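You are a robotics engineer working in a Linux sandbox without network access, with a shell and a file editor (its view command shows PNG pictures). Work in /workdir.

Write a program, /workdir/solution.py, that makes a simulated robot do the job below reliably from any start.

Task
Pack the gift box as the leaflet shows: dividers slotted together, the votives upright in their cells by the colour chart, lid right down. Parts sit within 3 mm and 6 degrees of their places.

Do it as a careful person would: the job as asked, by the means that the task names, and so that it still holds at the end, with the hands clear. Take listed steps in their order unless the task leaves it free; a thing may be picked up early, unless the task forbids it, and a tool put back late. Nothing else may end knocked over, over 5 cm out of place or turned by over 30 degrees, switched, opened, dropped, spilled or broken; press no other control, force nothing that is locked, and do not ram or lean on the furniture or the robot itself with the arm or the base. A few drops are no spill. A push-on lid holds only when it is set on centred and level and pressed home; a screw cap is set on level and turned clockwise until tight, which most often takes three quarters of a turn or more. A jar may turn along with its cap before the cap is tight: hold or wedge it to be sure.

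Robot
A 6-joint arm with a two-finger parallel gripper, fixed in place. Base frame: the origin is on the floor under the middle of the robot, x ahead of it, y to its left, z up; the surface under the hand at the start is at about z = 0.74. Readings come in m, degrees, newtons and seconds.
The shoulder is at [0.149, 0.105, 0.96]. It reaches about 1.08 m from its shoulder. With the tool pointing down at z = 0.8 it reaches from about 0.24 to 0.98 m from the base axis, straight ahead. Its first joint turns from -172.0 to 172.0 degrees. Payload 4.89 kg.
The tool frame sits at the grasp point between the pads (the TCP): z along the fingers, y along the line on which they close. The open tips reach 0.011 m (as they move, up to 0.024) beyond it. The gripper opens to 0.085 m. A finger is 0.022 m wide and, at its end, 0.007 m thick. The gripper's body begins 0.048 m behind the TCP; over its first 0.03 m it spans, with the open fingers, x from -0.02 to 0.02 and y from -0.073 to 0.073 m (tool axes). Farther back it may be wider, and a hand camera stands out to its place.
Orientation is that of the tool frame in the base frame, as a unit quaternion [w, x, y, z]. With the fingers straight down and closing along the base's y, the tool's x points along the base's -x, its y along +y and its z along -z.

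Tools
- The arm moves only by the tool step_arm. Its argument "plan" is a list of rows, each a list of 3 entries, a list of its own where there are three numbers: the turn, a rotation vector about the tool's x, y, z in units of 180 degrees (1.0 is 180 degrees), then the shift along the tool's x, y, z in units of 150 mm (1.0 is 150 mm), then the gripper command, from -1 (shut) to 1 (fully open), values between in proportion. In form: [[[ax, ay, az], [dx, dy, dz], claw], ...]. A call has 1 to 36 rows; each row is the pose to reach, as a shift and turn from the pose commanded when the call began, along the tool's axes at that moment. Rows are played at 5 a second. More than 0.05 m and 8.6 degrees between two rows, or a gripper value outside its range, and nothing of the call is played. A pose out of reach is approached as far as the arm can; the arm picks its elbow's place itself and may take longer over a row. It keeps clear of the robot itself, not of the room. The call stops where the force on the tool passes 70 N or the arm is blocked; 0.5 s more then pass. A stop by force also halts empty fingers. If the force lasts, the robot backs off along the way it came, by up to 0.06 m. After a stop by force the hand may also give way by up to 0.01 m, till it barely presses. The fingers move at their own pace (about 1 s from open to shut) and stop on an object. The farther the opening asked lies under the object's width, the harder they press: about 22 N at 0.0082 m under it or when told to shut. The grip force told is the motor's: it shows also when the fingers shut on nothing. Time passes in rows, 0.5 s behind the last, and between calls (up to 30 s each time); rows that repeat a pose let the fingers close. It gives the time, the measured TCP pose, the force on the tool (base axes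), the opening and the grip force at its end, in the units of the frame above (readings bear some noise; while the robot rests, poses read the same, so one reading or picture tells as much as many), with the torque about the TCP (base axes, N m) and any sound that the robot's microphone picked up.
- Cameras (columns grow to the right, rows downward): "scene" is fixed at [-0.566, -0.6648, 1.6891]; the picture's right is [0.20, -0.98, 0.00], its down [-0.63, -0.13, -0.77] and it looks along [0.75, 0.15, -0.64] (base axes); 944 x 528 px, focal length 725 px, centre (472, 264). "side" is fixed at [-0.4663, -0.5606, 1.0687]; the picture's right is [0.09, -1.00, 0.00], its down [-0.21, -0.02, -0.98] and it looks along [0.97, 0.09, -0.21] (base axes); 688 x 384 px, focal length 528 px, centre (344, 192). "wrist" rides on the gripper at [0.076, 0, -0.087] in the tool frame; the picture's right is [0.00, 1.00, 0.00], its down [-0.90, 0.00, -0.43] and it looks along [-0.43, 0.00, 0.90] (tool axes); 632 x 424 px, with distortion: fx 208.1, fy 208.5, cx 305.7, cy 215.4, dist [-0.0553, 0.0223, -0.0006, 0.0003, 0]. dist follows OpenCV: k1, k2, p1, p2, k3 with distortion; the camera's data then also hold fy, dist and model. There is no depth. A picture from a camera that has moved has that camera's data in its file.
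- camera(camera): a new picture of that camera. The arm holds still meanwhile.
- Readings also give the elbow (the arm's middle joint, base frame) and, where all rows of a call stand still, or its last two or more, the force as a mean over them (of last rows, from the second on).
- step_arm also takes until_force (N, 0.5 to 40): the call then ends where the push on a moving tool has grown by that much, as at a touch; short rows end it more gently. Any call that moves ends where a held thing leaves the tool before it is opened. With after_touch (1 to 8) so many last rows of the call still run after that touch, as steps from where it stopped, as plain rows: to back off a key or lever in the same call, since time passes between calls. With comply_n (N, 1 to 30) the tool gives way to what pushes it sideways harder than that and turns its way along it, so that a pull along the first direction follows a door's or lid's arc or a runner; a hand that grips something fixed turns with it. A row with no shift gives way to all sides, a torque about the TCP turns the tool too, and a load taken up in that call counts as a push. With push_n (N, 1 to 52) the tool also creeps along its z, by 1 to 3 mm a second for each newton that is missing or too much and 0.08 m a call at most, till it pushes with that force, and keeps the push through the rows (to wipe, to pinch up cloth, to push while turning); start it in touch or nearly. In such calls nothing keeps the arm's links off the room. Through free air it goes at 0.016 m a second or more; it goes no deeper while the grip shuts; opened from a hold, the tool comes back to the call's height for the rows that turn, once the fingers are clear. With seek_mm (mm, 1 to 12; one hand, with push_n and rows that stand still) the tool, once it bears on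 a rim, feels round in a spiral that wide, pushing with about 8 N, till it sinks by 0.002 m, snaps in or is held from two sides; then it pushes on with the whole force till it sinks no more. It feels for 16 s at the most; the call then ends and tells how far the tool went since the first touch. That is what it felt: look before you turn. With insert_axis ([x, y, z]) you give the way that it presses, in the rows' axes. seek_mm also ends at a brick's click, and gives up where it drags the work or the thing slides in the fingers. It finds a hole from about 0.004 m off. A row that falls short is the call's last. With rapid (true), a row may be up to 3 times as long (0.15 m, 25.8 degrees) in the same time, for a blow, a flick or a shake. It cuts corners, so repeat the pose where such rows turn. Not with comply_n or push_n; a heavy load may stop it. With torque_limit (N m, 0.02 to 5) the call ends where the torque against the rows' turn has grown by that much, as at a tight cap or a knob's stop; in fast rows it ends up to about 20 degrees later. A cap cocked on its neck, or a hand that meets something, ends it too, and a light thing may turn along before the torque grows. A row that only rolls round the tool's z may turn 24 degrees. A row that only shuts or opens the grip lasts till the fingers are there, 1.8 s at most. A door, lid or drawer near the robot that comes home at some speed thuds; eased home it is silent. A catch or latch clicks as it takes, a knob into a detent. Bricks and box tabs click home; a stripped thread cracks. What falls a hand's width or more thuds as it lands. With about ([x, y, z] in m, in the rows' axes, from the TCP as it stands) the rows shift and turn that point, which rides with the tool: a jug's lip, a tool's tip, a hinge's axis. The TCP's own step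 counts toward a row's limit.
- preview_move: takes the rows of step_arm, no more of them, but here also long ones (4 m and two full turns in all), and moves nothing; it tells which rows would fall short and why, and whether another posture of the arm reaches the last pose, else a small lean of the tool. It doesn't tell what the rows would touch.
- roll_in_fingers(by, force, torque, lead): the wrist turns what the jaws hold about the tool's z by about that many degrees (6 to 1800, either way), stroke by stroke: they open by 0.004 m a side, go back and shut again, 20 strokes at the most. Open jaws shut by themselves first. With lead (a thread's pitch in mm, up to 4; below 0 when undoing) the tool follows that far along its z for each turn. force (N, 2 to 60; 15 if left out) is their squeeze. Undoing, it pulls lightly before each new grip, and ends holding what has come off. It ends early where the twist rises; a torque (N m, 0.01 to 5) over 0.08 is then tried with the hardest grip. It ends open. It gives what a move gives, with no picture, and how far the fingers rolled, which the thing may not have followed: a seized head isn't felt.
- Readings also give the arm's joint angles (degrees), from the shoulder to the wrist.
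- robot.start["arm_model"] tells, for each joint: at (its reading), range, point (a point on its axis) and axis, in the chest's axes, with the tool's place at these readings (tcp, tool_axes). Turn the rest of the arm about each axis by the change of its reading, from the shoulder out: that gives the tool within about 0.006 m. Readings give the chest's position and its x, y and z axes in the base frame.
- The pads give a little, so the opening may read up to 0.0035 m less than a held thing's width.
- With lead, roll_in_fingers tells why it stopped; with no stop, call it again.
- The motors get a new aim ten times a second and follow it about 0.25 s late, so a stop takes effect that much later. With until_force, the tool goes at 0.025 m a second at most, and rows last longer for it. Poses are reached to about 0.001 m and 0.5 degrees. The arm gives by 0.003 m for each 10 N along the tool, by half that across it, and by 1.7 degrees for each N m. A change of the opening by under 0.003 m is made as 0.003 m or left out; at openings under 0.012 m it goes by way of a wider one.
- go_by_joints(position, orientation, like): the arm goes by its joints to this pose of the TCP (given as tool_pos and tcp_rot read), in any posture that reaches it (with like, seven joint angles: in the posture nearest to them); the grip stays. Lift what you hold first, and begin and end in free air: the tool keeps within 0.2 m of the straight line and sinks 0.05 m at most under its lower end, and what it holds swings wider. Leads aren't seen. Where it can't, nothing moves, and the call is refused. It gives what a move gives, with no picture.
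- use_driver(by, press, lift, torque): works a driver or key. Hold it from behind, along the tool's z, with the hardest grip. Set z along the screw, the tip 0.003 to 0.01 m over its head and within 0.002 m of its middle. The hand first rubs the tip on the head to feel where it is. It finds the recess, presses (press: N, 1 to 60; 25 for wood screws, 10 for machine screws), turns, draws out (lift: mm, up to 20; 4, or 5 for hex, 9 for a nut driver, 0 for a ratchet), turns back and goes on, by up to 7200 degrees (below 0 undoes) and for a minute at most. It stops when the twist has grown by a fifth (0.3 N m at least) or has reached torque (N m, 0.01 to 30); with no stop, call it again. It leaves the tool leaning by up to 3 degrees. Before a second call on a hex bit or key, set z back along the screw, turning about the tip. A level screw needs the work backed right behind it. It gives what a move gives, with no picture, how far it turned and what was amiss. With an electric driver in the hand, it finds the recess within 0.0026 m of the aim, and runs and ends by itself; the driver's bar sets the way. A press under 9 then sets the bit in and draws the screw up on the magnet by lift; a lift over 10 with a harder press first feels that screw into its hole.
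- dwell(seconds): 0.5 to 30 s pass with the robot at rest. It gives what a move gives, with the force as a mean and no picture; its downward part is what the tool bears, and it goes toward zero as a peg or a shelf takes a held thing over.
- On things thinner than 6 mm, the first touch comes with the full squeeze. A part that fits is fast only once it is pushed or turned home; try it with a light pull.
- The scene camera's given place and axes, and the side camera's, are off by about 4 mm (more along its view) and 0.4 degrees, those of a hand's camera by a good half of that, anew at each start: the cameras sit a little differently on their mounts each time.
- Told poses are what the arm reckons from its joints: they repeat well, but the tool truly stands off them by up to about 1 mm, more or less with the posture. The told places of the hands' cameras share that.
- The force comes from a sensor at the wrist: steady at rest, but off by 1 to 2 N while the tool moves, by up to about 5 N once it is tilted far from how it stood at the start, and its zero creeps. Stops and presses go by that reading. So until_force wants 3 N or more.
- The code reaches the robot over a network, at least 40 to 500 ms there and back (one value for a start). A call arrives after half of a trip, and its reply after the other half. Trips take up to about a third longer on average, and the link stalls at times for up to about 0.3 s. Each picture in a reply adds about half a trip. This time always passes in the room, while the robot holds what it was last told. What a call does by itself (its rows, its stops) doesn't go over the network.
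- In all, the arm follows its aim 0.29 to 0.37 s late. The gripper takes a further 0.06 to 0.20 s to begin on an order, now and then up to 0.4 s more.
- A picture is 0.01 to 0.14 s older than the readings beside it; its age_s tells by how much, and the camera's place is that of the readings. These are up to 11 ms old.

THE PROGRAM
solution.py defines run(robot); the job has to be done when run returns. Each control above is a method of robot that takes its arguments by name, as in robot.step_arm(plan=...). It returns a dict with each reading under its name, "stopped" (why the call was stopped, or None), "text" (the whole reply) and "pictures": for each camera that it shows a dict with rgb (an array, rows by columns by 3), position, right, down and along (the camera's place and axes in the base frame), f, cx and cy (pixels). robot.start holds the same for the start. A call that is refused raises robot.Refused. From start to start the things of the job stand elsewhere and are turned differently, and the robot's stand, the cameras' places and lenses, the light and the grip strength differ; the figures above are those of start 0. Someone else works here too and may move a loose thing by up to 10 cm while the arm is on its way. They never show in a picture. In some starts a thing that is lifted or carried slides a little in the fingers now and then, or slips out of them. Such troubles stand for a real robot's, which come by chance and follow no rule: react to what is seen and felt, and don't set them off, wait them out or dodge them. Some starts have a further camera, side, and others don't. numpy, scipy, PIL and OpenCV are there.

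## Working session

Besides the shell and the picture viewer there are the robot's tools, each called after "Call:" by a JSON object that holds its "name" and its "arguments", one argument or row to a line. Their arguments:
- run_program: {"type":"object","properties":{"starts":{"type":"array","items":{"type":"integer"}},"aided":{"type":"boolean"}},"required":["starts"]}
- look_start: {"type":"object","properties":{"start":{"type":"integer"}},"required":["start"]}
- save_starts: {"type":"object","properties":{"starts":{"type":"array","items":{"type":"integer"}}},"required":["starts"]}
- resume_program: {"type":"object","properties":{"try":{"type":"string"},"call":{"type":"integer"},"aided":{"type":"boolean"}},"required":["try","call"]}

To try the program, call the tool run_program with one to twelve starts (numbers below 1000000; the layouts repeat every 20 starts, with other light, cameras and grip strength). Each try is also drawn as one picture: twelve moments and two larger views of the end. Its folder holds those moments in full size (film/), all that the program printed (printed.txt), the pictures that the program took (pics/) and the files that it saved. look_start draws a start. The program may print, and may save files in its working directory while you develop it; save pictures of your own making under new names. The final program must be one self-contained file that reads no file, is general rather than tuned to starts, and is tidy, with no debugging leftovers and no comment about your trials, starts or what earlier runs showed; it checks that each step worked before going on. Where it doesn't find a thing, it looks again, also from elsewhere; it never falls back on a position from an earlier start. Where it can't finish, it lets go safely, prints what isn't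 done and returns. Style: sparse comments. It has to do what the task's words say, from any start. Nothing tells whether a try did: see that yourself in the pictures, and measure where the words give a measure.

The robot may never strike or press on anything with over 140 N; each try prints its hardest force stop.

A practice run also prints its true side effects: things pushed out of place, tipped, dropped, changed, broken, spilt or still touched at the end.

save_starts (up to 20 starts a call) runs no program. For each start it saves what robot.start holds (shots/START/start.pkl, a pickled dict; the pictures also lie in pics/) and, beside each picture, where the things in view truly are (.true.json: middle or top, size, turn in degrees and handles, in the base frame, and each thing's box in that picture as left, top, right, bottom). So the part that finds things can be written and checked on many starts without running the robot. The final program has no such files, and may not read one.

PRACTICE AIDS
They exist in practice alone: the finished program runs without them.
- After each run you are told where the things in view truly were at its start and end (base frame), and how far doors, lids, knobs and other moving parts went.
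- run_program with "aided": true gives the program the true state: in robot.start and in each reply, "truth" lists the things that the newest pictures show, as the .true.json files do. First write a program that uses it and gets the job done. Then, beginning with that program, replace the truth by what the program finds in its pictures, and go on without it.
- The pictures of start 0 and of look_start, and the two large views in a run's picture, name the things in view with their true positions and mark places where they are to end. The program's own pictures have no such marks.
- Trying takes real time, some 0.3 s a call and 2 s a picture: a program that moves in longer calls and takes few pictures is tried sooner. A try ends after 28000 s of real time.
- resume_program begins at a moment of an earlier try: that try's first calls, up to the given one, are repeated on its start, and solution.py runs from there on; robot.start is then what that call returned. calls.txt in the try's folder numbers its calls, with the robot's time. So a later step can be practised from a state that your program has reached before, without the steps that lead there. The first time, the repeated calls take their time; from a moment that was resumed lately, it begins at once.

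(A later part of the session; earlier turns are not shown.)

```bash
cd /workdir && cat src/e_job.py src/z_debug.py lib.py
```

```text
FLIP = frame((0, 0, CARD_HEIGHT), turn('x', 180))


class Thing:
    def __init__(self, kind, pose, colour=None):
        self.kind, self.pose, self.colour = kind, pose, colour


class Job:
    def __init__(self, robot):
        self.robot, self.hand = robot, Hand(robot)
        self.things, self.packed, self.load = [], [], None
        self.box = self.rack = self.lid = self.pattern = None

    def obstacles(self, *ignored):
        points = [carry(thing.pose, SOLIDS[thing.kind]) for thing in self.things if thing not in ignored]
        points += [carry(self.box.pose @ thing.pose, SOLIDS[thing.kind]) for thing in self.packed if thing not in ignored]
        return np.vstack(points + [[(0, 0, -1)]])

    def travel(self, goal, opening=None):
        """Goes up, across and down to the goal, along the first route that is clear of everything."""
        hand, points = self.hand, self.obstacles()
        hand.opening = hand.opening if opening is None else opening
        span = hand.width if self.load else max(hand.width, hand.opening)

        def lowest(pose):
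            tips = pose[2, 3] - tip_length(span)
            return min(tips, carry(pose @ self.load[0], self.load[1])[:, 2].min()) if self.load else tips

        def route(lift, inward):
            ends = [raised(pose, max(0, TABLE + 0.072 + lift - lowest(pose))) for pose in (hand.aim, goal)]
            middle = between(*ends, 0.5)
            spin = wrap(heading(middle[:3, 3]) - 12 + (twist(hand.aim) + twist(goal)) / 2 - facing(middle))
            middle[:3, :3] = turn('z', 180 * round(spin / 180)) @ middle[:3, :3]
            middle[:2, 3] -= inward * unit(middle[:2, 3])
            return [ends[0], middle, ends[1]]

        def room(stops):
            return min(clearance(pose, span, points, self.load) for pose in waypoints(stops, 0.03))

        if apart(hand.aim, goal) < 0.012 and angle_between(hand.aim, goal) < 10:
            stops = []
        else:
            options = [route(lift, inward) for lift in (0, 0.03, 0.06) for inward in (0, 0.04, 0.08)]
            stops = next((stops for stops in options if room(stops) > 0.011), None) or max(options, key=room)
            log('   route', round(room(stops), 3), [k for k, s in enumerate(options) if s is stops], level=2)  #D
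        if not hand.move(*stops, goal):
            raise Stuck('the arm was stopped on its way')

    def look(self):
        view = self.hand.look()
        self.views.append(view)
        return view

    def overview(self, place, side=0.0):
        spot = turn('z', side) @ np.array([place[0], place[1], 1.09])
        spot[:2] *= min(1, 0.7 / np.linalg.norm(spot[:2]))
        if self.hand.aim[2, 3] < 1.07 and not self.things:
            self.hand.move(at_height(self.hand.aim, 1.09))
        self.travel(pointing_down(spot, heading(spot)))
        return self.look()

    def find_box(self):
        hints = []
        for name, picture in self.robot.start['pictures'].items():
            view = View(picture, opening=self.hand.width if name == 'wrist' else None)
            hints += search([view], BOX_TEMPLATE, range(0, 90, 10), (0, 0), 1.0, pitch=0.008, count=2, spacing=0.1)
            break
        spots = [pose[:2, 3] for _, pose in sorted(hints, key=lambda hint: -hint[0])]
        spots += [turn('z', bearing)[:2, 0] * 0.55 for bearing in (-40, 0, 40, -80, 80)]
        for spot in spots:
            if 0.3 < np.linalg.norm(spot) < 0.95:
                view = self.overview(spot)
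                score, pose = search([view], BOX_TEMPLATE, range(0, 90, 6), spot, 0.4, pitch=0.005)[0]
                log('box', round(score, 2), ps(pose))  #D
                if score > 0.35:
                    return pose
        raise Stuck('the box was not found')

    def survey(self):
        self.views = []
        box = self.find_box()
        place = box[:2, 3]
        views = self.views[-1:] + [self.overview(place, side) for side in (22, -28)]
        found = {}
        for kind, template, yaws in (('leaflet', LEAFLET_TEMPLATE, range(0, 360, 3)), ('chart', CHART_TEMPLATE, range(0, 360, 8)),
                                     ('lid', LID_TEMPLATE, range(0, 90, 6)), ('rack', RACK_TEMPLATE, range(0, 180, 6))):
            best = search(views, template, yaws, place, 0.6, pitch=0.005, count=2, spacing=0.1)
            log(kind, [round(s, 2) for s, _ in best], ps(best[0][1]))  #D
            found[kind] = Thing(kind, best[0][1])
        self.box, self.rack, self.lid = Thing('box', box), found['rack'], found['lid']
        self.things = [self.box] + list(found.values())
        chart = found['chart']
        self.travel(pointing_down(carry(chart.pose, (0, -0.1, 0.3)), yaw_of(chart.pose) + 90, 18))
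        view = self.look()
        score, chart.pose = search([view], CHART_TEMPLATE, range(0, 360, 4), chart.pose[:2, 3], 0.12, pitch=0.003)[0]
        log('chart', round(score, 2), ps(chart.pose))  #D
        self.pattern = read_chart([view], chart.pose)
        log('pattern', self.pattern)  #D
        if not self.pattern:
            raise Stuck('the chart could not be read')
        self.calibrate()
        for view in views:
            view.pose = view.told @ self.hand.mount
        quarter = round(wrap(yaw_of(found['leaflet'].pose) - yaw_of(self.box.pose)) / 90)
        self.box.pose = self.box.pose @ level(0, 0, 0, 90 * quarter)
        for colour in COLOURS:
            best = search(views, votive_template(colour), [0], place, 0.6, pitch=0.003, count=4)
            log(colour, [(round(s, 2), np.round(p[:2, 3], 3)) for s, p in best])  #D
            self.things += [Thing('votive', pose, colour) for _, pose in best[:3]]

    def calibrate(self):
        views, box = [], self.box.pose
        bearing = heading(box[:3, 3])
        for yaw, lean, z in ((-12, 0, 0.9), (-72, 0, 0.84), (-12, 15, 0.85), (48, 0, 0.84)):
            self.travel(pointing_down((*box[:2, 3], z), bearing + yaw, lean))
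            views.append(self.look())
            if len(views) == 1:
                box = search(views, BOX_TEMPLATE, range(0, 90, 3), box[:2, 3], 0.12, pitch=0.003)[0][1]
        self.hand.mount, self.box.pose, agreement = calibrate(views, box)
        log('calibrated', np.round(self.hand.mount[:3, 3] * 1e3, 2), np.round(Rotation.from_matrix(self.hand.mount[:3, :3]).as_rotvec(degrees=True), 2), ps(self.box.pose), np.round(agreement, 2), err(self.box.pose, 'gift box'))  #D

    def refit_box(self, view):
        saved = view.hidden.copy()
        if self.load:
            view.hide(carry(view.tool @ self.load[0], self.load[1] * 1.08))
        for thing in self.packed:
            if thing.kind == 'votive':
                view.hide(carry(self.box.pose @ thing.pose, VOTIVE * 1.05))
        pose, share = fit([view], box_edges, self.box.pose, (0.004, 0.004, 0.0005, 0, 0, 0.03), (3, 2))
        log('  box', round(share, 2), 'shift', np.round((pose - self.box.pose)[:3, 3] * 1e3, 1), round(wrap(yaw_of(pose) - yaw_of(self.box.pose)), 2), err(pose, 'gift box'))  #D
        view.hidden = saved
        if share > 0.4:
            self.box.pose = pose

    def grip(self, thing, body, width):
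        hand = self.hand
        hand.set_fingers(0.0)
        log('  grip', hand.width, hand.reading['gripper_force'])  #D
        if abs(hand.width - width) > 0.005:
            raise Stuck('missed the grip')
        held = inverse(hand.aim) @ thing.pose
        self.things.remove(thing)
        self.load = (held, body)

    def let_go(self, opening):
        self.hand.set_fingers(opening)
        self.load = None

    def pack_card(self, card, place):
        hand = self.hand
        options = [pointing_down(card.pose[:3, 3] + (0, 0, 0.034), yaw_of(card.pose) + k) for k in (0, 180)]
        grasp = min(options, key=lambda pose: abs(twist(pose)))
        self.travel(raised(grasp, 0.06), 0.028)
        view = self.look()
        card.pose, share = fit([view], card_end_edges, card.pose, (0.005, 0.003, 0.0005, 0, 0, 0.03), (4, 2))
        log('card', round(share, 2), ps(card.pose), err(card.pose, 'card divider'))  #D
        grasp = pointing_down(card.pose[:3, 3] + (0, 0, 0.034), facing(grasp) + wrap(yaw_of(card.pose) - facing(grasp), 180))
        hand.move(raised(grasp, 0.03))
        if not hand.feel(grasp):
            raise Stuck('touched something')
        self.look()
        self.grip(card, CARD, 0.002)
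        self.look()
        hand.move(raised(hand.aim, 0.025), stride=0.015)

        def target(k):
            return self.box.pose @ place @ level(0, 0, 0, k) @ inverse(self.load[0])
        k = min((0, 180), key=lambda k: abs(twist(target(k))))
        self.travel(raised(target(k), 0.042))
        view = self.look()
        self.refit_box(view)
        seen, share = fit([view], card_edges, view.tool @ self.load[0], (0.005, 0, 0, 0, 0, 0), (6, 3, 2))
        log('  held', round(share, 2), np.round((inverse(view.tool @ self.load[0]) @ seen)[:3, 3] * 1e3, 1), err(seen, 'card divider', True))  #D
        goal = target(k)
        hand.feel(raised(goal, -0.004), 6)
        log('  touched', np.round((hand.pose - goal)[:3, 3] * 1e3, 1), hand.reading['contact_force'])  #D
        hand.press(6)
        log('  seated', np.round((hand.pose - goal)[:3, 3] * 1e3, 1), hand.reading['contact_force'])  #D
        self.let_go(0.016)
        hand.move(raised(goal, 0.05))
        card.pose = place
        self.packed.append(card)
        self.refit_box(self.look())
        log('  placed', err(self.box.pose @ place, 'card divider', True))  #D

    def dividers(self):
        rack = self.rack
        yaw = min((yaw_of(rack.pose) + k for k in (90, 270)), key=lambda yaw: abs(wrap(yaw - heading(rack.pose[:3, 3]))))
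        self.travel(pointing_down((*rack.pose[:2, 3], 0.88), yaw), 0.085)
        view = self.look()
        rack.pose = search([view], RACK_TEMPLATE, range(0, 180, 3), rack.pose[:2, 3], 0.12, pitch=0.003)[0][1]
        rack.pose, share = fit([view], rack_edges, rack.pose, ON_TABLE)
        log('rack', round(share, 2), ps(rack.pose), err(rack.pose, 'divider rack'))  #D
        cards = []
        for y in RACK_SLOTS:
            pose, share = fit([view], card_end_edges, rack.pose @ level(0, y, CARD_FOOT), (0.01, 0.003, 0.0005, 0, 0, 0.02))
            dips = notch_depth(view, pose)
            log('  slot', y, round(share, 2), np.round(dips, 2), err(pose, 'card divider'))  #D
            cards.append((np.mean(dips) if dips else 0.09, Thing('card', pose)))
        cards = [card for _, card in sorted(cards, key=lambda item: -item[0])]
        self.things += cards
        places = [level(0, GROOVE, FLOOR), level(0, -GROOVE, FLOOR), level(GROOVE, 0, FLOOR, 90), level(-GROOVE, 0, FLOOR, 90)]
        for card, place in zip(cards, places):
            self.pack_card(card, place)

    def pack_votive(self, votive, place):
        hand, reach = self.hand, VOTIVE_HEIGHT - 0.017 + tip_length(0.038)

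        def best(options, opening, *ignored):
            points = self.obstacles(*ignored)
            return max(options, key=lambda pose: min(clearance(pose, opening, points), 0.012) - 2e-5 * abs(twist(pose)))
        bearing = heading(votive.pose[:3, 3])
        grasp = best([pointing_down(votive.pose[:3, 3] + (0, 0, reach), bearing + k) for k in range(-105, 90, 15)], 0.056, votive)
        self.travel(raised(grasp, 0.05), 0.056)
        view = self.look()
        score, pose = search([view], votive_template(votive.colour), [0], votive.pose[:2, 3], 0.02, pitch=0.002)[0]
        votive.pose, share = fit([view], votive_edges(votive.colour), pose, (0.02, 0.02, 0, 0, 0, 0))
        log('votive', votive.colour, round(score, 2), round(share, 2), ps(votive.pose), err(votive.pose, 'votive'), round(clearance(grasp, 0.056, self.obstacles(votive)), 3))  #D
        grasp = pointing_down(votive.pose[:3, 3] + (0, 0, reach), facing(grasp))
        votive.pose = level(*votive.pose[:3, 3], facing(grasp))
        hand.move(raised(grasp, 0.028))
        if not hand.feel(grasp):
            raise Stuck('touched something')
        self.look()
        self.grip(votive, VOTIVE, 0.037)
        self.look()

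        def target(k):
            return self.box.pose @ place @ level(0, 0, 0, k) @ inverse(self.load[0])
        k = min((45, 135, 225, 315), key=lambda k: abs(twist(target(k))))
        self.travel(raised(target(k), 0.062))
        view = self.look()
        self.refit_box(view)
        seen, share = fit([view], votive_edges(votive.colour), view.tool @ self.load[0], (0.005, 0, 0.005, 0, 0.1, 0), (6, 3, 2))
        log('  held', round(share, 2), np.round((inverse(view.tool @ self.load[0]) @ seen)[:3, 3] * 1e3, 1), round(tilt_of(seen), 1), hand.width, err(seen, 'votive', True))  #D
        goal = target(k)
        hand.move(raised(goal, 0.04))
        hand.feel(raised(goal, -0.004), 4)
        log('  seated', np.round((hand.pose - goal)[:3, 3] * 1e3, 1), hand.reading['contact_force'])  #D
        self.let_go(0.048)
        hand.move(raised(goal, 0.05))
        votive.pose = place
        self.packed.append(votive)
        self.refit_box(self.look())
        log('  placed', err(self.box.pose @ place, 'votive', True))  #D

    def votives(self):
        cells = [level(x, y, FLOOR) for y in (CELL, 0, -CELL) for x in (-CELL, 0, CELL)]
        for colour in COLOURS:
            for cell in [cell for cell, wanted in zip(cells, self.pattern) if wanted == colour]:
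                options = [thing for thing in self.things if thing.colour == colour]
                self.pack_votive(min(options, key=lambda thing: apart(thing.pose, self.box.pose)), cell)

    def close(self):
        hand, lid = self.hand, self.lid
        bearing = heading(lid.pose[:3, 3])
        knob = np.array([0, 0, LID_HEIGHT + 0.003 + tip_length(0.025)])
        for lean in (0, 8, 16, 24, 30):
            grasp = pointing_down(lid.pose[:3, 3] + knob, bearing, lean)
            if hand.reaches(frame(unit(grasp[:3, 3] * (1, 1, 0)) * 0.01) @ raised(grasp, 0.08)):
                break
        self.travel(raised(grasp, 0.06), 0.05)
        view = self.look()
        score, pose = search([view], LID_TEMPLATE, range(0, 90, 3), lid.pose[:2, 3], 0.12, pitch=0.003)[0]
        lid.pose, share = fit([view], lid_edges, pose, ON_TABLE)
        log('lid', lean, round(score, 2), round(share, 2), ps(lid.pose), err(lid.pose, 'gift lid'))  #D
        grasp = pointing_down(lid.pose[:3, 3] + knob, bearing, lean)
        hand.move(raised(grasp, 0.03))
        if not hand.feel(grasp):
            raise Stuck('touched something')
        self.look()
        self.grip(lid, LID, 0.023)
        self.look()

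        def target(k):
            return self.box.pose @ level(0, 0, 0.006, k) @ inverse(self.load[0])
        k = min((0, 90, 180, 270), key=lambda k: abs(twist(target(k))))
        self.travel(raised(target(k), 0.068))
        view = self.look()
        seen, share = fit([view], lid_edges, view.tool @ self.load[0], (0.005, 0.005, 0.005, 0.1, 0.1, 0.1), (6, 3, 2))
        log('  held', round(share, 2), np.round((inverse(view.tool @ self.load[0]) @ seen)[:3, 3] * 1e3, 1), round(tilt_of(seen), 1), hand.width, err(seen, 'gift lid', True))  #D
        self.load = (inverse(view.tool) @ seen, LID)
        goal = target(k)
        hand.move(raised(goal, 0.055))
        hand.feel(raised(goal, -0.012), 5)
        log('  touched', np.round((hand.pose - goal)[:3, 3] * 1e3, 1), hand.reading['contact_force'])  #D
        hand.press(6)
        hand.press(18)
        log('  seated', np.round((hand.pose - goal)[:3, 3] * 1e3, 1), hand.reading['contact_force'])  #D
        self.let_go(0.05)
        hand.move(raised(goal, 0.07))
        view = self.look()
        seen, share = fit([view], lid_edges, self.box.pose @ level(0, 0, 0.006), (0.005, 0.005, 0.005, 0.1, 0.1, 0.1), (6, 3, 2))
        log('  placed', round(share, 2), np.round((inverse(self.box.pose) @ seen)[:3, 3] * 1e3, 1), round(tilt_of(seen), 1), err(seen, 'gift lid', True))  #D


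def run(robot):
    job = Job(robot)
    try:
        job.survey()
        job.dividers()
        job.votives()
        job.close()
    except Stuck as reason:
        print('Not done:', reason)
    finally:  #D
        dump()  #D


import pickle
np.set_printoptions(suppress=True, linewidth=220)
DEBUG = {'truth': [], 'shots': [], 'lines': [], 'plays': []}


def ps(T):
    return f'({T[0,3]:.4f},{T[1,3]:.4f},{T[2,3]:.4f}) yaw {yaw_of(T):.2f} tilt {tilt_of(T):.1f}'


def log(*items, level=1):
    line = ' '.join(str(item) for item in items)
    DEBUG['lines'].append(line)
    if level == 0:
        print(line)


def keep(reply, view, hand):
    truth = reply.get('truth') or []
    if isinstance(truth, dict):
        truth = truth.get('things') or truth.get('wrist') or truth
        if isinstance(truth, dict):
            truth = truth.get('things', [])
    DEBUG['truth'] = truth
    picture = dict(reply['pictures']['wrist'])
    picture['rgb'] = cv2.imencode('.png', picture['rgb'])[1]
    DEBUG['shots'].append(dict(picture=picture, truth=truth, width=hand.width, mount=hand.mount, white=hand.white, t=hand.reading['t'], line=len(DEBUG['lines'])))
    log('   shot', len(DEBUG['shots']) - 1, level=2)


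def note(hand):
    DEBUG['plays'].append(dict(t=hand.reading['t'], pose=hand.pose, width=hand.width, truth=hand.reading.get('truth'), text=hand.reading['text'], line=len(DEBUG['lines'])))


def err(pose, name, full=False):
    half = {'gift box': .02, 'card divider': .015, 'votive': .028, 'gift lid': .042, 'divider rack': .011}[name]
    things = [t for t in DEBUG['truth'] if t['name'] == name]
    tag = f"#{len(DEBUG['shots']) - 1}"
    if not things:
        return tag
    centre = carry(pose, [0, 0, half])
    t = min(things, key=lambda t: np.linalg.norm(t['centre'] - centre))
    period = 180 if 'divider' in name else 90
    return f"{tag} [truth-est {np.round((t['centre'] - centre) * 1e3, 1)} yaw {0 if name == 'votive' else wrap(t['yaw'] - yaw_of(pose), period):.1f} tilt {t['tilt']}]"


def dump():
    pickle.dump(DEBUG['shots'], open('shots.pkl', 'wb'))
    open('log.txt', 'w').write('\n'.join(DEBUG['lines']) + '\n')
    pickle.dump(DEBUG['plays'], open('plays.pkl', 'wb'))
import glob
for f in sorted(glob.glob('/workdir/src/*.py')): exec(compile(open(f).read(),f,'exec'))
import pickle,json,time,sys
np.set_printoptions(suppress=True,linewidth=200,precision=4)
def rundir(run):
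    a,_,b=str(run).partition('.')
    return sorted(glob.glob(f'/workdir/runs/{int(a):03d}_start'+(b or '*')))[0]
def shots(run): return pickle.load(open(rundir(run)+'/shots.pkl','rb'))
def plays(run): return pickle.load(open(rundir(run)+'/plays.pkl','rb'))
def view_of(s,mount=None):
    p=dict(s['picture']); p['rgb']=cv2.imdecode(p['rgb'],1)
    v=View(p,s['mount'] if mount is None else mount,s['width'],s['white']); v.raw=p['rgb']; return v
def draw(v,sets=(),scale=2,crop=None,mask=False,text=None):
    im=v.raw[...,::-1].copy()
    if mask: im[v.hidden>0]=im[v.hidden>0]//2+np.uint8([60,0,60])
    x0,y0,x1,y1=crop or (0,0,im.shape[1],im.shape[0])
    im=cv2.resize(im[y0:y1,x0:x1],None,fx=scale,fy=scale,interpolation=cv2.INTER_CUBIC)
    for pts,col in sets:
        uv=pts if np.shape(pts)[-1]==2 else v.project(pts)
        for u in (uv-[x0,y0]+.5)*scale-.5: cv2.circle(im,(int(u[0]*8),int(u[1]*8)),8,col,-1,cv2.LINE_AA,3)
    if text: cv2.putText(im,str(text),(5,18),0,.6,(0,0,255),2)
    return im
def sheet(ims,cols=2,name='a'):
    h=max(i.shape[0] for i in ims); w=max(i.shape[1] for i in ims)
    ims=[cv2.copyMakeBorder(i,0,h-i.shape[0],0,w-i.shape[1],0) for i in ims]
    ims+=[np.zeros_like(ims[0])]*(-len(ims)%cols)
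    cv2.imwrite(f'/workdir/pics/{name}.png',np.vstack([np.hstack(ims[k:k+cols]) for k in range(0,len(ims),cols)]))
```

View /workdir/start0/pics/000_scene.png

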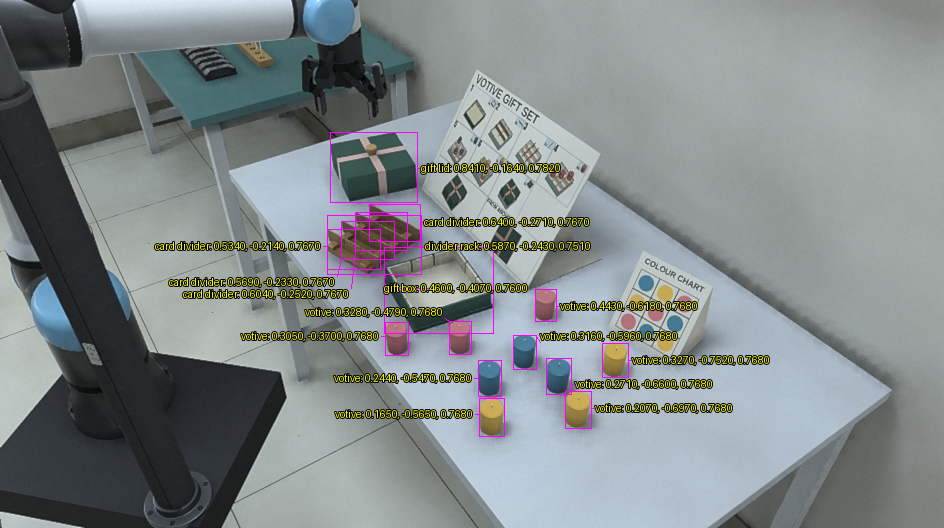

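```bash
cd /workdir && ls runs && ls runs/009_start7* runs/009_start7*/film && cat runs/009_start7*/log.txt | grep -v '^   ' | head -80; cat slides.py moves.py show.py
```

```text
002_start11
003_start0
004_start0
005_start0
006_start0
007_start0
008_start1
008_start2
008_start3
008_start4
008_start5
008_start6
009_start1
009_start10
009_start11
009_start5
009_start6
009_start7
009_start8
009_start9
runs/009_start7:
calls.txt
film
film.png
log.txt
pics
plays.pkl
printed.txt
shots.pkl
solution.py

runs/009_start7/film:
00_0s.png
01_21s.png
02_47s.png
03_64s.png
04_86s.png
05_104s.png
06_133s.png
07_158s.png
08_196s.png
09_233s.png
10_293s.png
11_332s.png
box 0.78 (0.5870,-0.4070,0.7400) yaw 48.00 tilt 0.0
leaflet [0.71, 0.1] (0.7370,-0.5320,0.7400) yaw -126.00 tilt 0.0
chart [0.76, 0.18] (0.4720,-0.7770,0.7400) yaw -112.00 tilt 0.0
lid [0.74, 0.23] (0.9620,-0.1870,0.7400) yaw 48.00 tilt 0.0
rack [0.75, 0.09] (0.7270,-0.2870,0.7400) yaw 30.00 tilt 0.0
chart 1.0 (0.4810,-0.7770,0.7400) yaw -116.00 tilt 0.0
pattern ['blue', 'yellow', 'pink', 'yellow', 'pink', 'blue', 'pink', 'blue', 'yellow']
calibrated [ 0.21 -1.31 -1.18] [ 0.05 -0.11 -0.02] (0.5881,-0.4080,0.7403) yaw 46.92 tilt 0.0 [1.   1.   0.99 0.96] #7 [truth-est [-1.1  0.  -0.3] yaw 0.1 tilt 0]
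pink [(0.98, array([ 0.41 , -0.458])), (0.97, array([ 0.425, -0.359])), (0.97, array([ 0.536, -0.545])), (0.09, array([-0.013, -0.5  ]))]
blue [(0.97, array([ 0.308, -0.506])), (0.96, array([ 0.485, -0.629])), (0.96, array([ 0.404, -0.572])), (0.09, array([-0.013, -0.5  ]))]
yellow [(0.94, array([ 0.233, -0.68 ])), (0.93, array([ 0.341, -0.659])), (0.93, array([ 0.404, -0.728])), (0.16, array([ 0.752, -0.308]))]
rack 0.67 (0.7257,-0.2851,0.7407) yaw 33.39 tilt 0.0 #8 [truth-est [-0.7  0.1 -0.7] yaw -0.4 tilt 0]
  slot -0.06 1.0 [0.02 0.05] #8 [truth-est [-0.4 -0.  -0.7] yaw -0.5 tilt 180]
  slot -0.02 1.0 [0.02 0.04] #8 [truth-est [-0.6 -0.4 -0.6] yaw -0.4 tilt 180]
  slot 0.02 1.0 [0.41 0.45] #8 [truth-est [-0.7  0.2 -0.5] yaw -0.4 tilt 0]
  slot 0.06 1.0 [0.38 0.43] #8 [truth-est [-0.8 -0.1 -0.5] yaw -0.4 tilt 0]
card 1.0 (0.7148,-0.2680,0.7525) yaw 33.35 tilt 0.0 #9 [truth-est [-0.8  0.  -0.5] yaw -0.4 tilt 0]
  grip 0.0024 37.3
  box 0.99 shift [ 0.1  0.2 -0. ] 0.01 #12 [truth-est [-1.2 -0.1 -0.2] yaw 0.1 tilt 0]
  held 0.99 [-0.5  0.   0. ] #12 [truth-est [-0.9  0.  -0.5] yaw 0.1 tilt 0]
  touched [-0.5 -0.1  0.9] [-0.4, -0.7, 0.4]
  seated [-0.4 -0.2  0.8] [-1.1, 0.2, 4.7]
  box 1.0 shift [-0.5  0.4 -0.2] -0.04 #13 [truth-est [-0.7 -0.5 -0. ] yaw 0.1 tilt 0]
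  placed #13 [truth-est [-0.1 -0.2  0.4] yaw 0.1 tilt 0]
card 1.0 (0.6927,-0.2349,0.7525) yaw 33.41 tilt 0.0 #14 [truth-est [-0.7 -0.1 -0.5] yaw -0.4 tilt 0]
  grip 0.0024 37.2
  box 1.0 shift [ 0.1 -0.2  0.5] 0.0 #17 [truth-est [-0.8 -0.3 -0.5] yaw 0.1 tilt 0]
  held 1.0 [-0.3  0.   0. ] #17 [truth-est [-1.3  0.  -1.1] yaw -0.1 tilt 0]
  touched [-0.2  0.3  0.3] [0.0, -1.0, 0.0]
  seated [-0.1  0.2  0.2] [-0.9, 0.1, 6.4]
  box 1.0 shift [-0.1  0.  -0.1] -0.1 #18 [truth-est [-0.6 -0.3 -0.3] yaw 0.2 tilt 0]
  placed #18 [truth-est [-1.3  0.4  0.1] yaw 0.2 tilt 0]
card 1.0 (0.7589,-0.3349,0.7526) yaw 33.36 tilt 0.0 #19 [truth-est [-0.9 -0.1 -0.6] yaw -0.4 tilt 180]
  grip 0.0024 37.3
  box 0.91 shift [-0.1  0.2 -0. ] -0.03 #22 [truth-est [-0.5 -0.5 -0.3] yaw 0.2 tilt 0]
  held 0.84 [-1.1  0.  -0. ] #22 [truth-est [-0.8 -0.5 -1.1] yaw 0.0 tilt 180]
  touched [0.1 0.2 0.7] [-0.5, -0.6, 0.7]
  seated [0.1 0.1 0.7] [-1.0, 0.1, 4.8]
  box 0.96 shift [-0.2  0.3 -0.2] 0.07 #23 [truth-est [-0.4  0.2 -0.2] yaw 0.2 tilt 0]
  placed #23 [truth-est [-1.1  0.6  0.2] yaw 0.2 tilt 180]
card 1.0 (0.7367,-0.3015,0.7526) yaw 33.41 tilt 0.0 #24 [truth-est [-0.7 -0.5 -0.6] yaw -0.4 tilt 180]
  grip 0.0024 37.5
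  box 1.0 shift [0.2 0.  0.3] 0.07 #27 [truth-est [-0.5  0.2 -0.4] yaw 0.1 tilt 0]
  held 0.6 [-0.3  0.   0. ] #27 [truth-est [-0.6 -1.  -0.6] yaw 0.2 tilt 180]
  touched [0.2 0.  0.5] [-0.3, -0.4, -0.2]
  seated [ 0.2 -0.1  0.4] [-1.7, 1.0, 6.2]
  box 1.0 shift [ 0.2 -0.   0. ] -0.02 #28 [truth-est [-0.7  0.2 -0.5] yaw 0.1 tilt 0]
  placed #28 [truth-est [-1.  -0.2 -0.1] yaw 0.1 tilt 180]
votive pink 1.0 1.0 (0.5368,-0.5467,0.7400) yaw 0.00 tilt 0.0 #29 [truth-est [-0.8  0.7  0. ] yaw 0.0 tilt 0] 0.018
  grip 0.0385 43.1
  box 1.0 shift [ 0.1 -0.1 -0.2] 0.0 #32 [truth-est [-0.8  0.3 -0.2] yaw 0.1 tilt 0]
  held 1.0 [-0.9  0.   2.4] 2.2 0.0385 #32 [truth-est [ 0.1 -1.8 -3.1] yaw 0.0 tilt 0]
  seated [-0.4 -0.1  0.6] [0.0, -0.5, 0.2]
  box 1.0 shift [ 0.   0.  -0.2] -0.02 #33 [truth-est [-0.8  0.3 -0.1] yaw 0.1 tilt 0]
  placed #33 [truth-est [-1.  -0.3  0.3] yaw 0.0 tilt 0]
votive pink 1.0 1.0 (0.4246,-0.3602,0.7400) yaw 0.00 tilt 0.0 #34 [truth-est [-0.6  0.2  0. ] yaw 0.0 tilt 0] 0.046
  grip 0.0381 43.0
  box 1.0 shift [-0.1  0.2  0.1] 0.02 #37 [truth-est [-0.8  0.1 -0.2] yaw 0.1 tilt 0]
  held 0.72 [-1.7  0.   3.4] 0.5 0.0381 #37 [truth-est [-0.3 -1.8 -3.1] yaw 0.0 tilt 0]
  seated [ 0.4 -0.3  0.2] [0.4, -0.4, 0.6]
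  box 1.0 shift [ 0.  -0.  -0.1] 0.0 #38 [truth-est [-0.8  0.1 -0.1] yaw 0.1 tilt 0]
  placed #38 [truth-est [0.2 0.1 0.3] yaw 0.0 tilt 0]
votive pink 1.0 1.0 (0.4087,-0.4586,0.7400) yaw 0.00 tilt 0.0 #39 [truth-est [-0.7  0.6  0. ] yaw 0.0 tilt 0] 0.039
  grip 0.0385 42.9
  box 1.0 shift [ 0.  -0.5  0.1] -0.03 #42 [truth-est [-0.8  0.6 -0.2] yaw 0.2 tilt 0]
  held 0.76 [-0.7  0.   2.2] 2.8 0.0385 #42 [truth-est [ 1.2 -0.3 -2.3] yaw 0.0 tilt 0]
  seated [-0.3 -0.9  0.6] [0.2, -0.5, 1.1]
  box 1.0 shift [ 0.3 -0.1  0.1] 0.0 #43 [truth-est [-1.1  0.7 -0.3] yaw 0.2 tilt 0]
  placed #43 [truth-est [-0.9 -0.7  0.1] yaw 0.0 tilt 0]
votive blue 1.0 1.0 (0.4866,-0.6299,0.7400) yaw 0.00 tilt 0.0 #44 [truth-est [-0.6 -0.1  0. ] yaw 0.0 tilt 0] 0.054
  grip 0.0385 43.0
  box 1.0 shift [-0.6  0.2 -0.3] 0.0 #47 [truth-est [-0.5  0.5  0. ] yaw 0.1 tilt 0]
  held 1.0 [-0.4  0.   1.6] 1.3 0.0385 #47 [truth-est [-0.7 -1.4 -1.1] yaw 0.0 tilt 0]
  seated [ 0.  -0.3  0.7] [-0.2, -0.4, 0.2]
  box 1.0 shift [-0.2  0.1  0.2] -0.02 #48 [truth-est [-0.4  0.4 -0.2] yaw 0.2 tilt 0]
  placed #48 [truth-est [-0.8 -0.8  0.2] yaw 0.0 tilt 0]
votive blue 1.0 1.0 (0.4032,-0.5739,0.7400) yaw 0.00 tilt 0.0 #49 [truth-est [-0.2 -0.1  0. ] yaw 0.0 tilt 0] 0.043
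  grip 0.0385 41.3
  box 1.0 shift [ 0.5  0.1 -0.1] 0.01 #52 [truth-est [-0.8  0.3 -0.1] yaw 0.2 tilt 0]
  held 1.0 [-0.5  0.   2.6] 2.4 0.0385 #52 [truth-est [-0.7 -2.3 -3.1] yaw 0.0 tilt 0]
from lib import *
# in-hand truth: part centre in the tool frame, from the grip to the release
for run in sys.argv[1:]:
  for d in sorted(glob.glob(f'runs/{int(run):03d}_*')):
    P=pickle.load(open(d+'/plays.pkl','rb')); L=open(d+'/log.txt').read().splitlines()
    ref=None; out=[]; n=0
    for p in P:
        if not p['truth']: continue
        grip='gripper_force' ; f=float(p['text'].split('gripper_force: ')[1].split()[0])
        if f>6:
            t=min(p['truth'],key=lambda t:np.linalg.norm(np.array(t['centre'])-carry(p['pose'],[0,0,.02])))
            loc=carry(inverse(p['pose']),t['centre'])*1e3; tilt=min(t['tilt'],180-t['tilt']); yaw=wrap(t['yaw']-facing(p['pose']))
            if ref is None: ref=(loc,tilt,yaw); n+=1
            elif np.linalg.norm(loc-ref[0])>1.9 or abs(tilt-ref[1])>1 or abs(wrap(yaw-ref[2]))>2:
                out.append(f"{n}:{t['name'][:6]} t={p['t']} d={np.round(loc-ref[0],0)} tilt {tilt} dyaw {wrap(yaw-ref[2]):.0f} w={p['width']}"); ref=(loc,tilt,yaw)
        else: ref=None
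    print(d,n,'grips'); [print('   ',o) for o in out]
    for p in P:
        for l in p['text'].splitlines():
            if any(w in l for w in ('sound','thud','click','left','slip','heard')): print('    !',p['t'],l)
from lib import *
import os
for run in sys.argv[1:]:
  for d in sorted(glob.glob(f'runs/{int(run):03d}_*')):
    P=pickle.load(open(d+'/plays.pkl','rb')); n=int(d.split('start')[1])
    known=json.load(open(f'shots/{n%20}/pics/000_scene.true.json'))['things']
    for p in P:
        for t in p['truth'] or []:
            same=[k for k in known if k['name']==t['name']]
            if not same: known.append(t); continue
            k=min(same,key=lambda k:np.linalg.norm(np.subtract(k['centre'],t['centre'])))
            dist=np.linalg.norm(np.subtract(k['centre'],t['centre']))
            if dist>.004:
                if np.linalg.norm(p['pose'][:3,3]-t['centre'])>.085 and t['centre'][2]<.783 and abs(t['centre'][2]-.776)>.002 and abs(t['centre'][2]-.763)>.002: print(d,p['t'],t['name'],k['centre'],'->',t['centre'],k['yaw'],t['yaw'],t['tilt'],'hand',p['pose'][:3,3])
                known.append(t)
from lib import *
S=shots(sys.argv[1]); idx=[int(a) for a in sys.argv[2:]]
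sc=1.4 if len(idx)<=4 else 1
sheet([draw(view_of(S[i]),scale=sc,text=f"#{i} t={S[i]['t']}") for i in idx],2 if len(idx)<=4 else 3)
```

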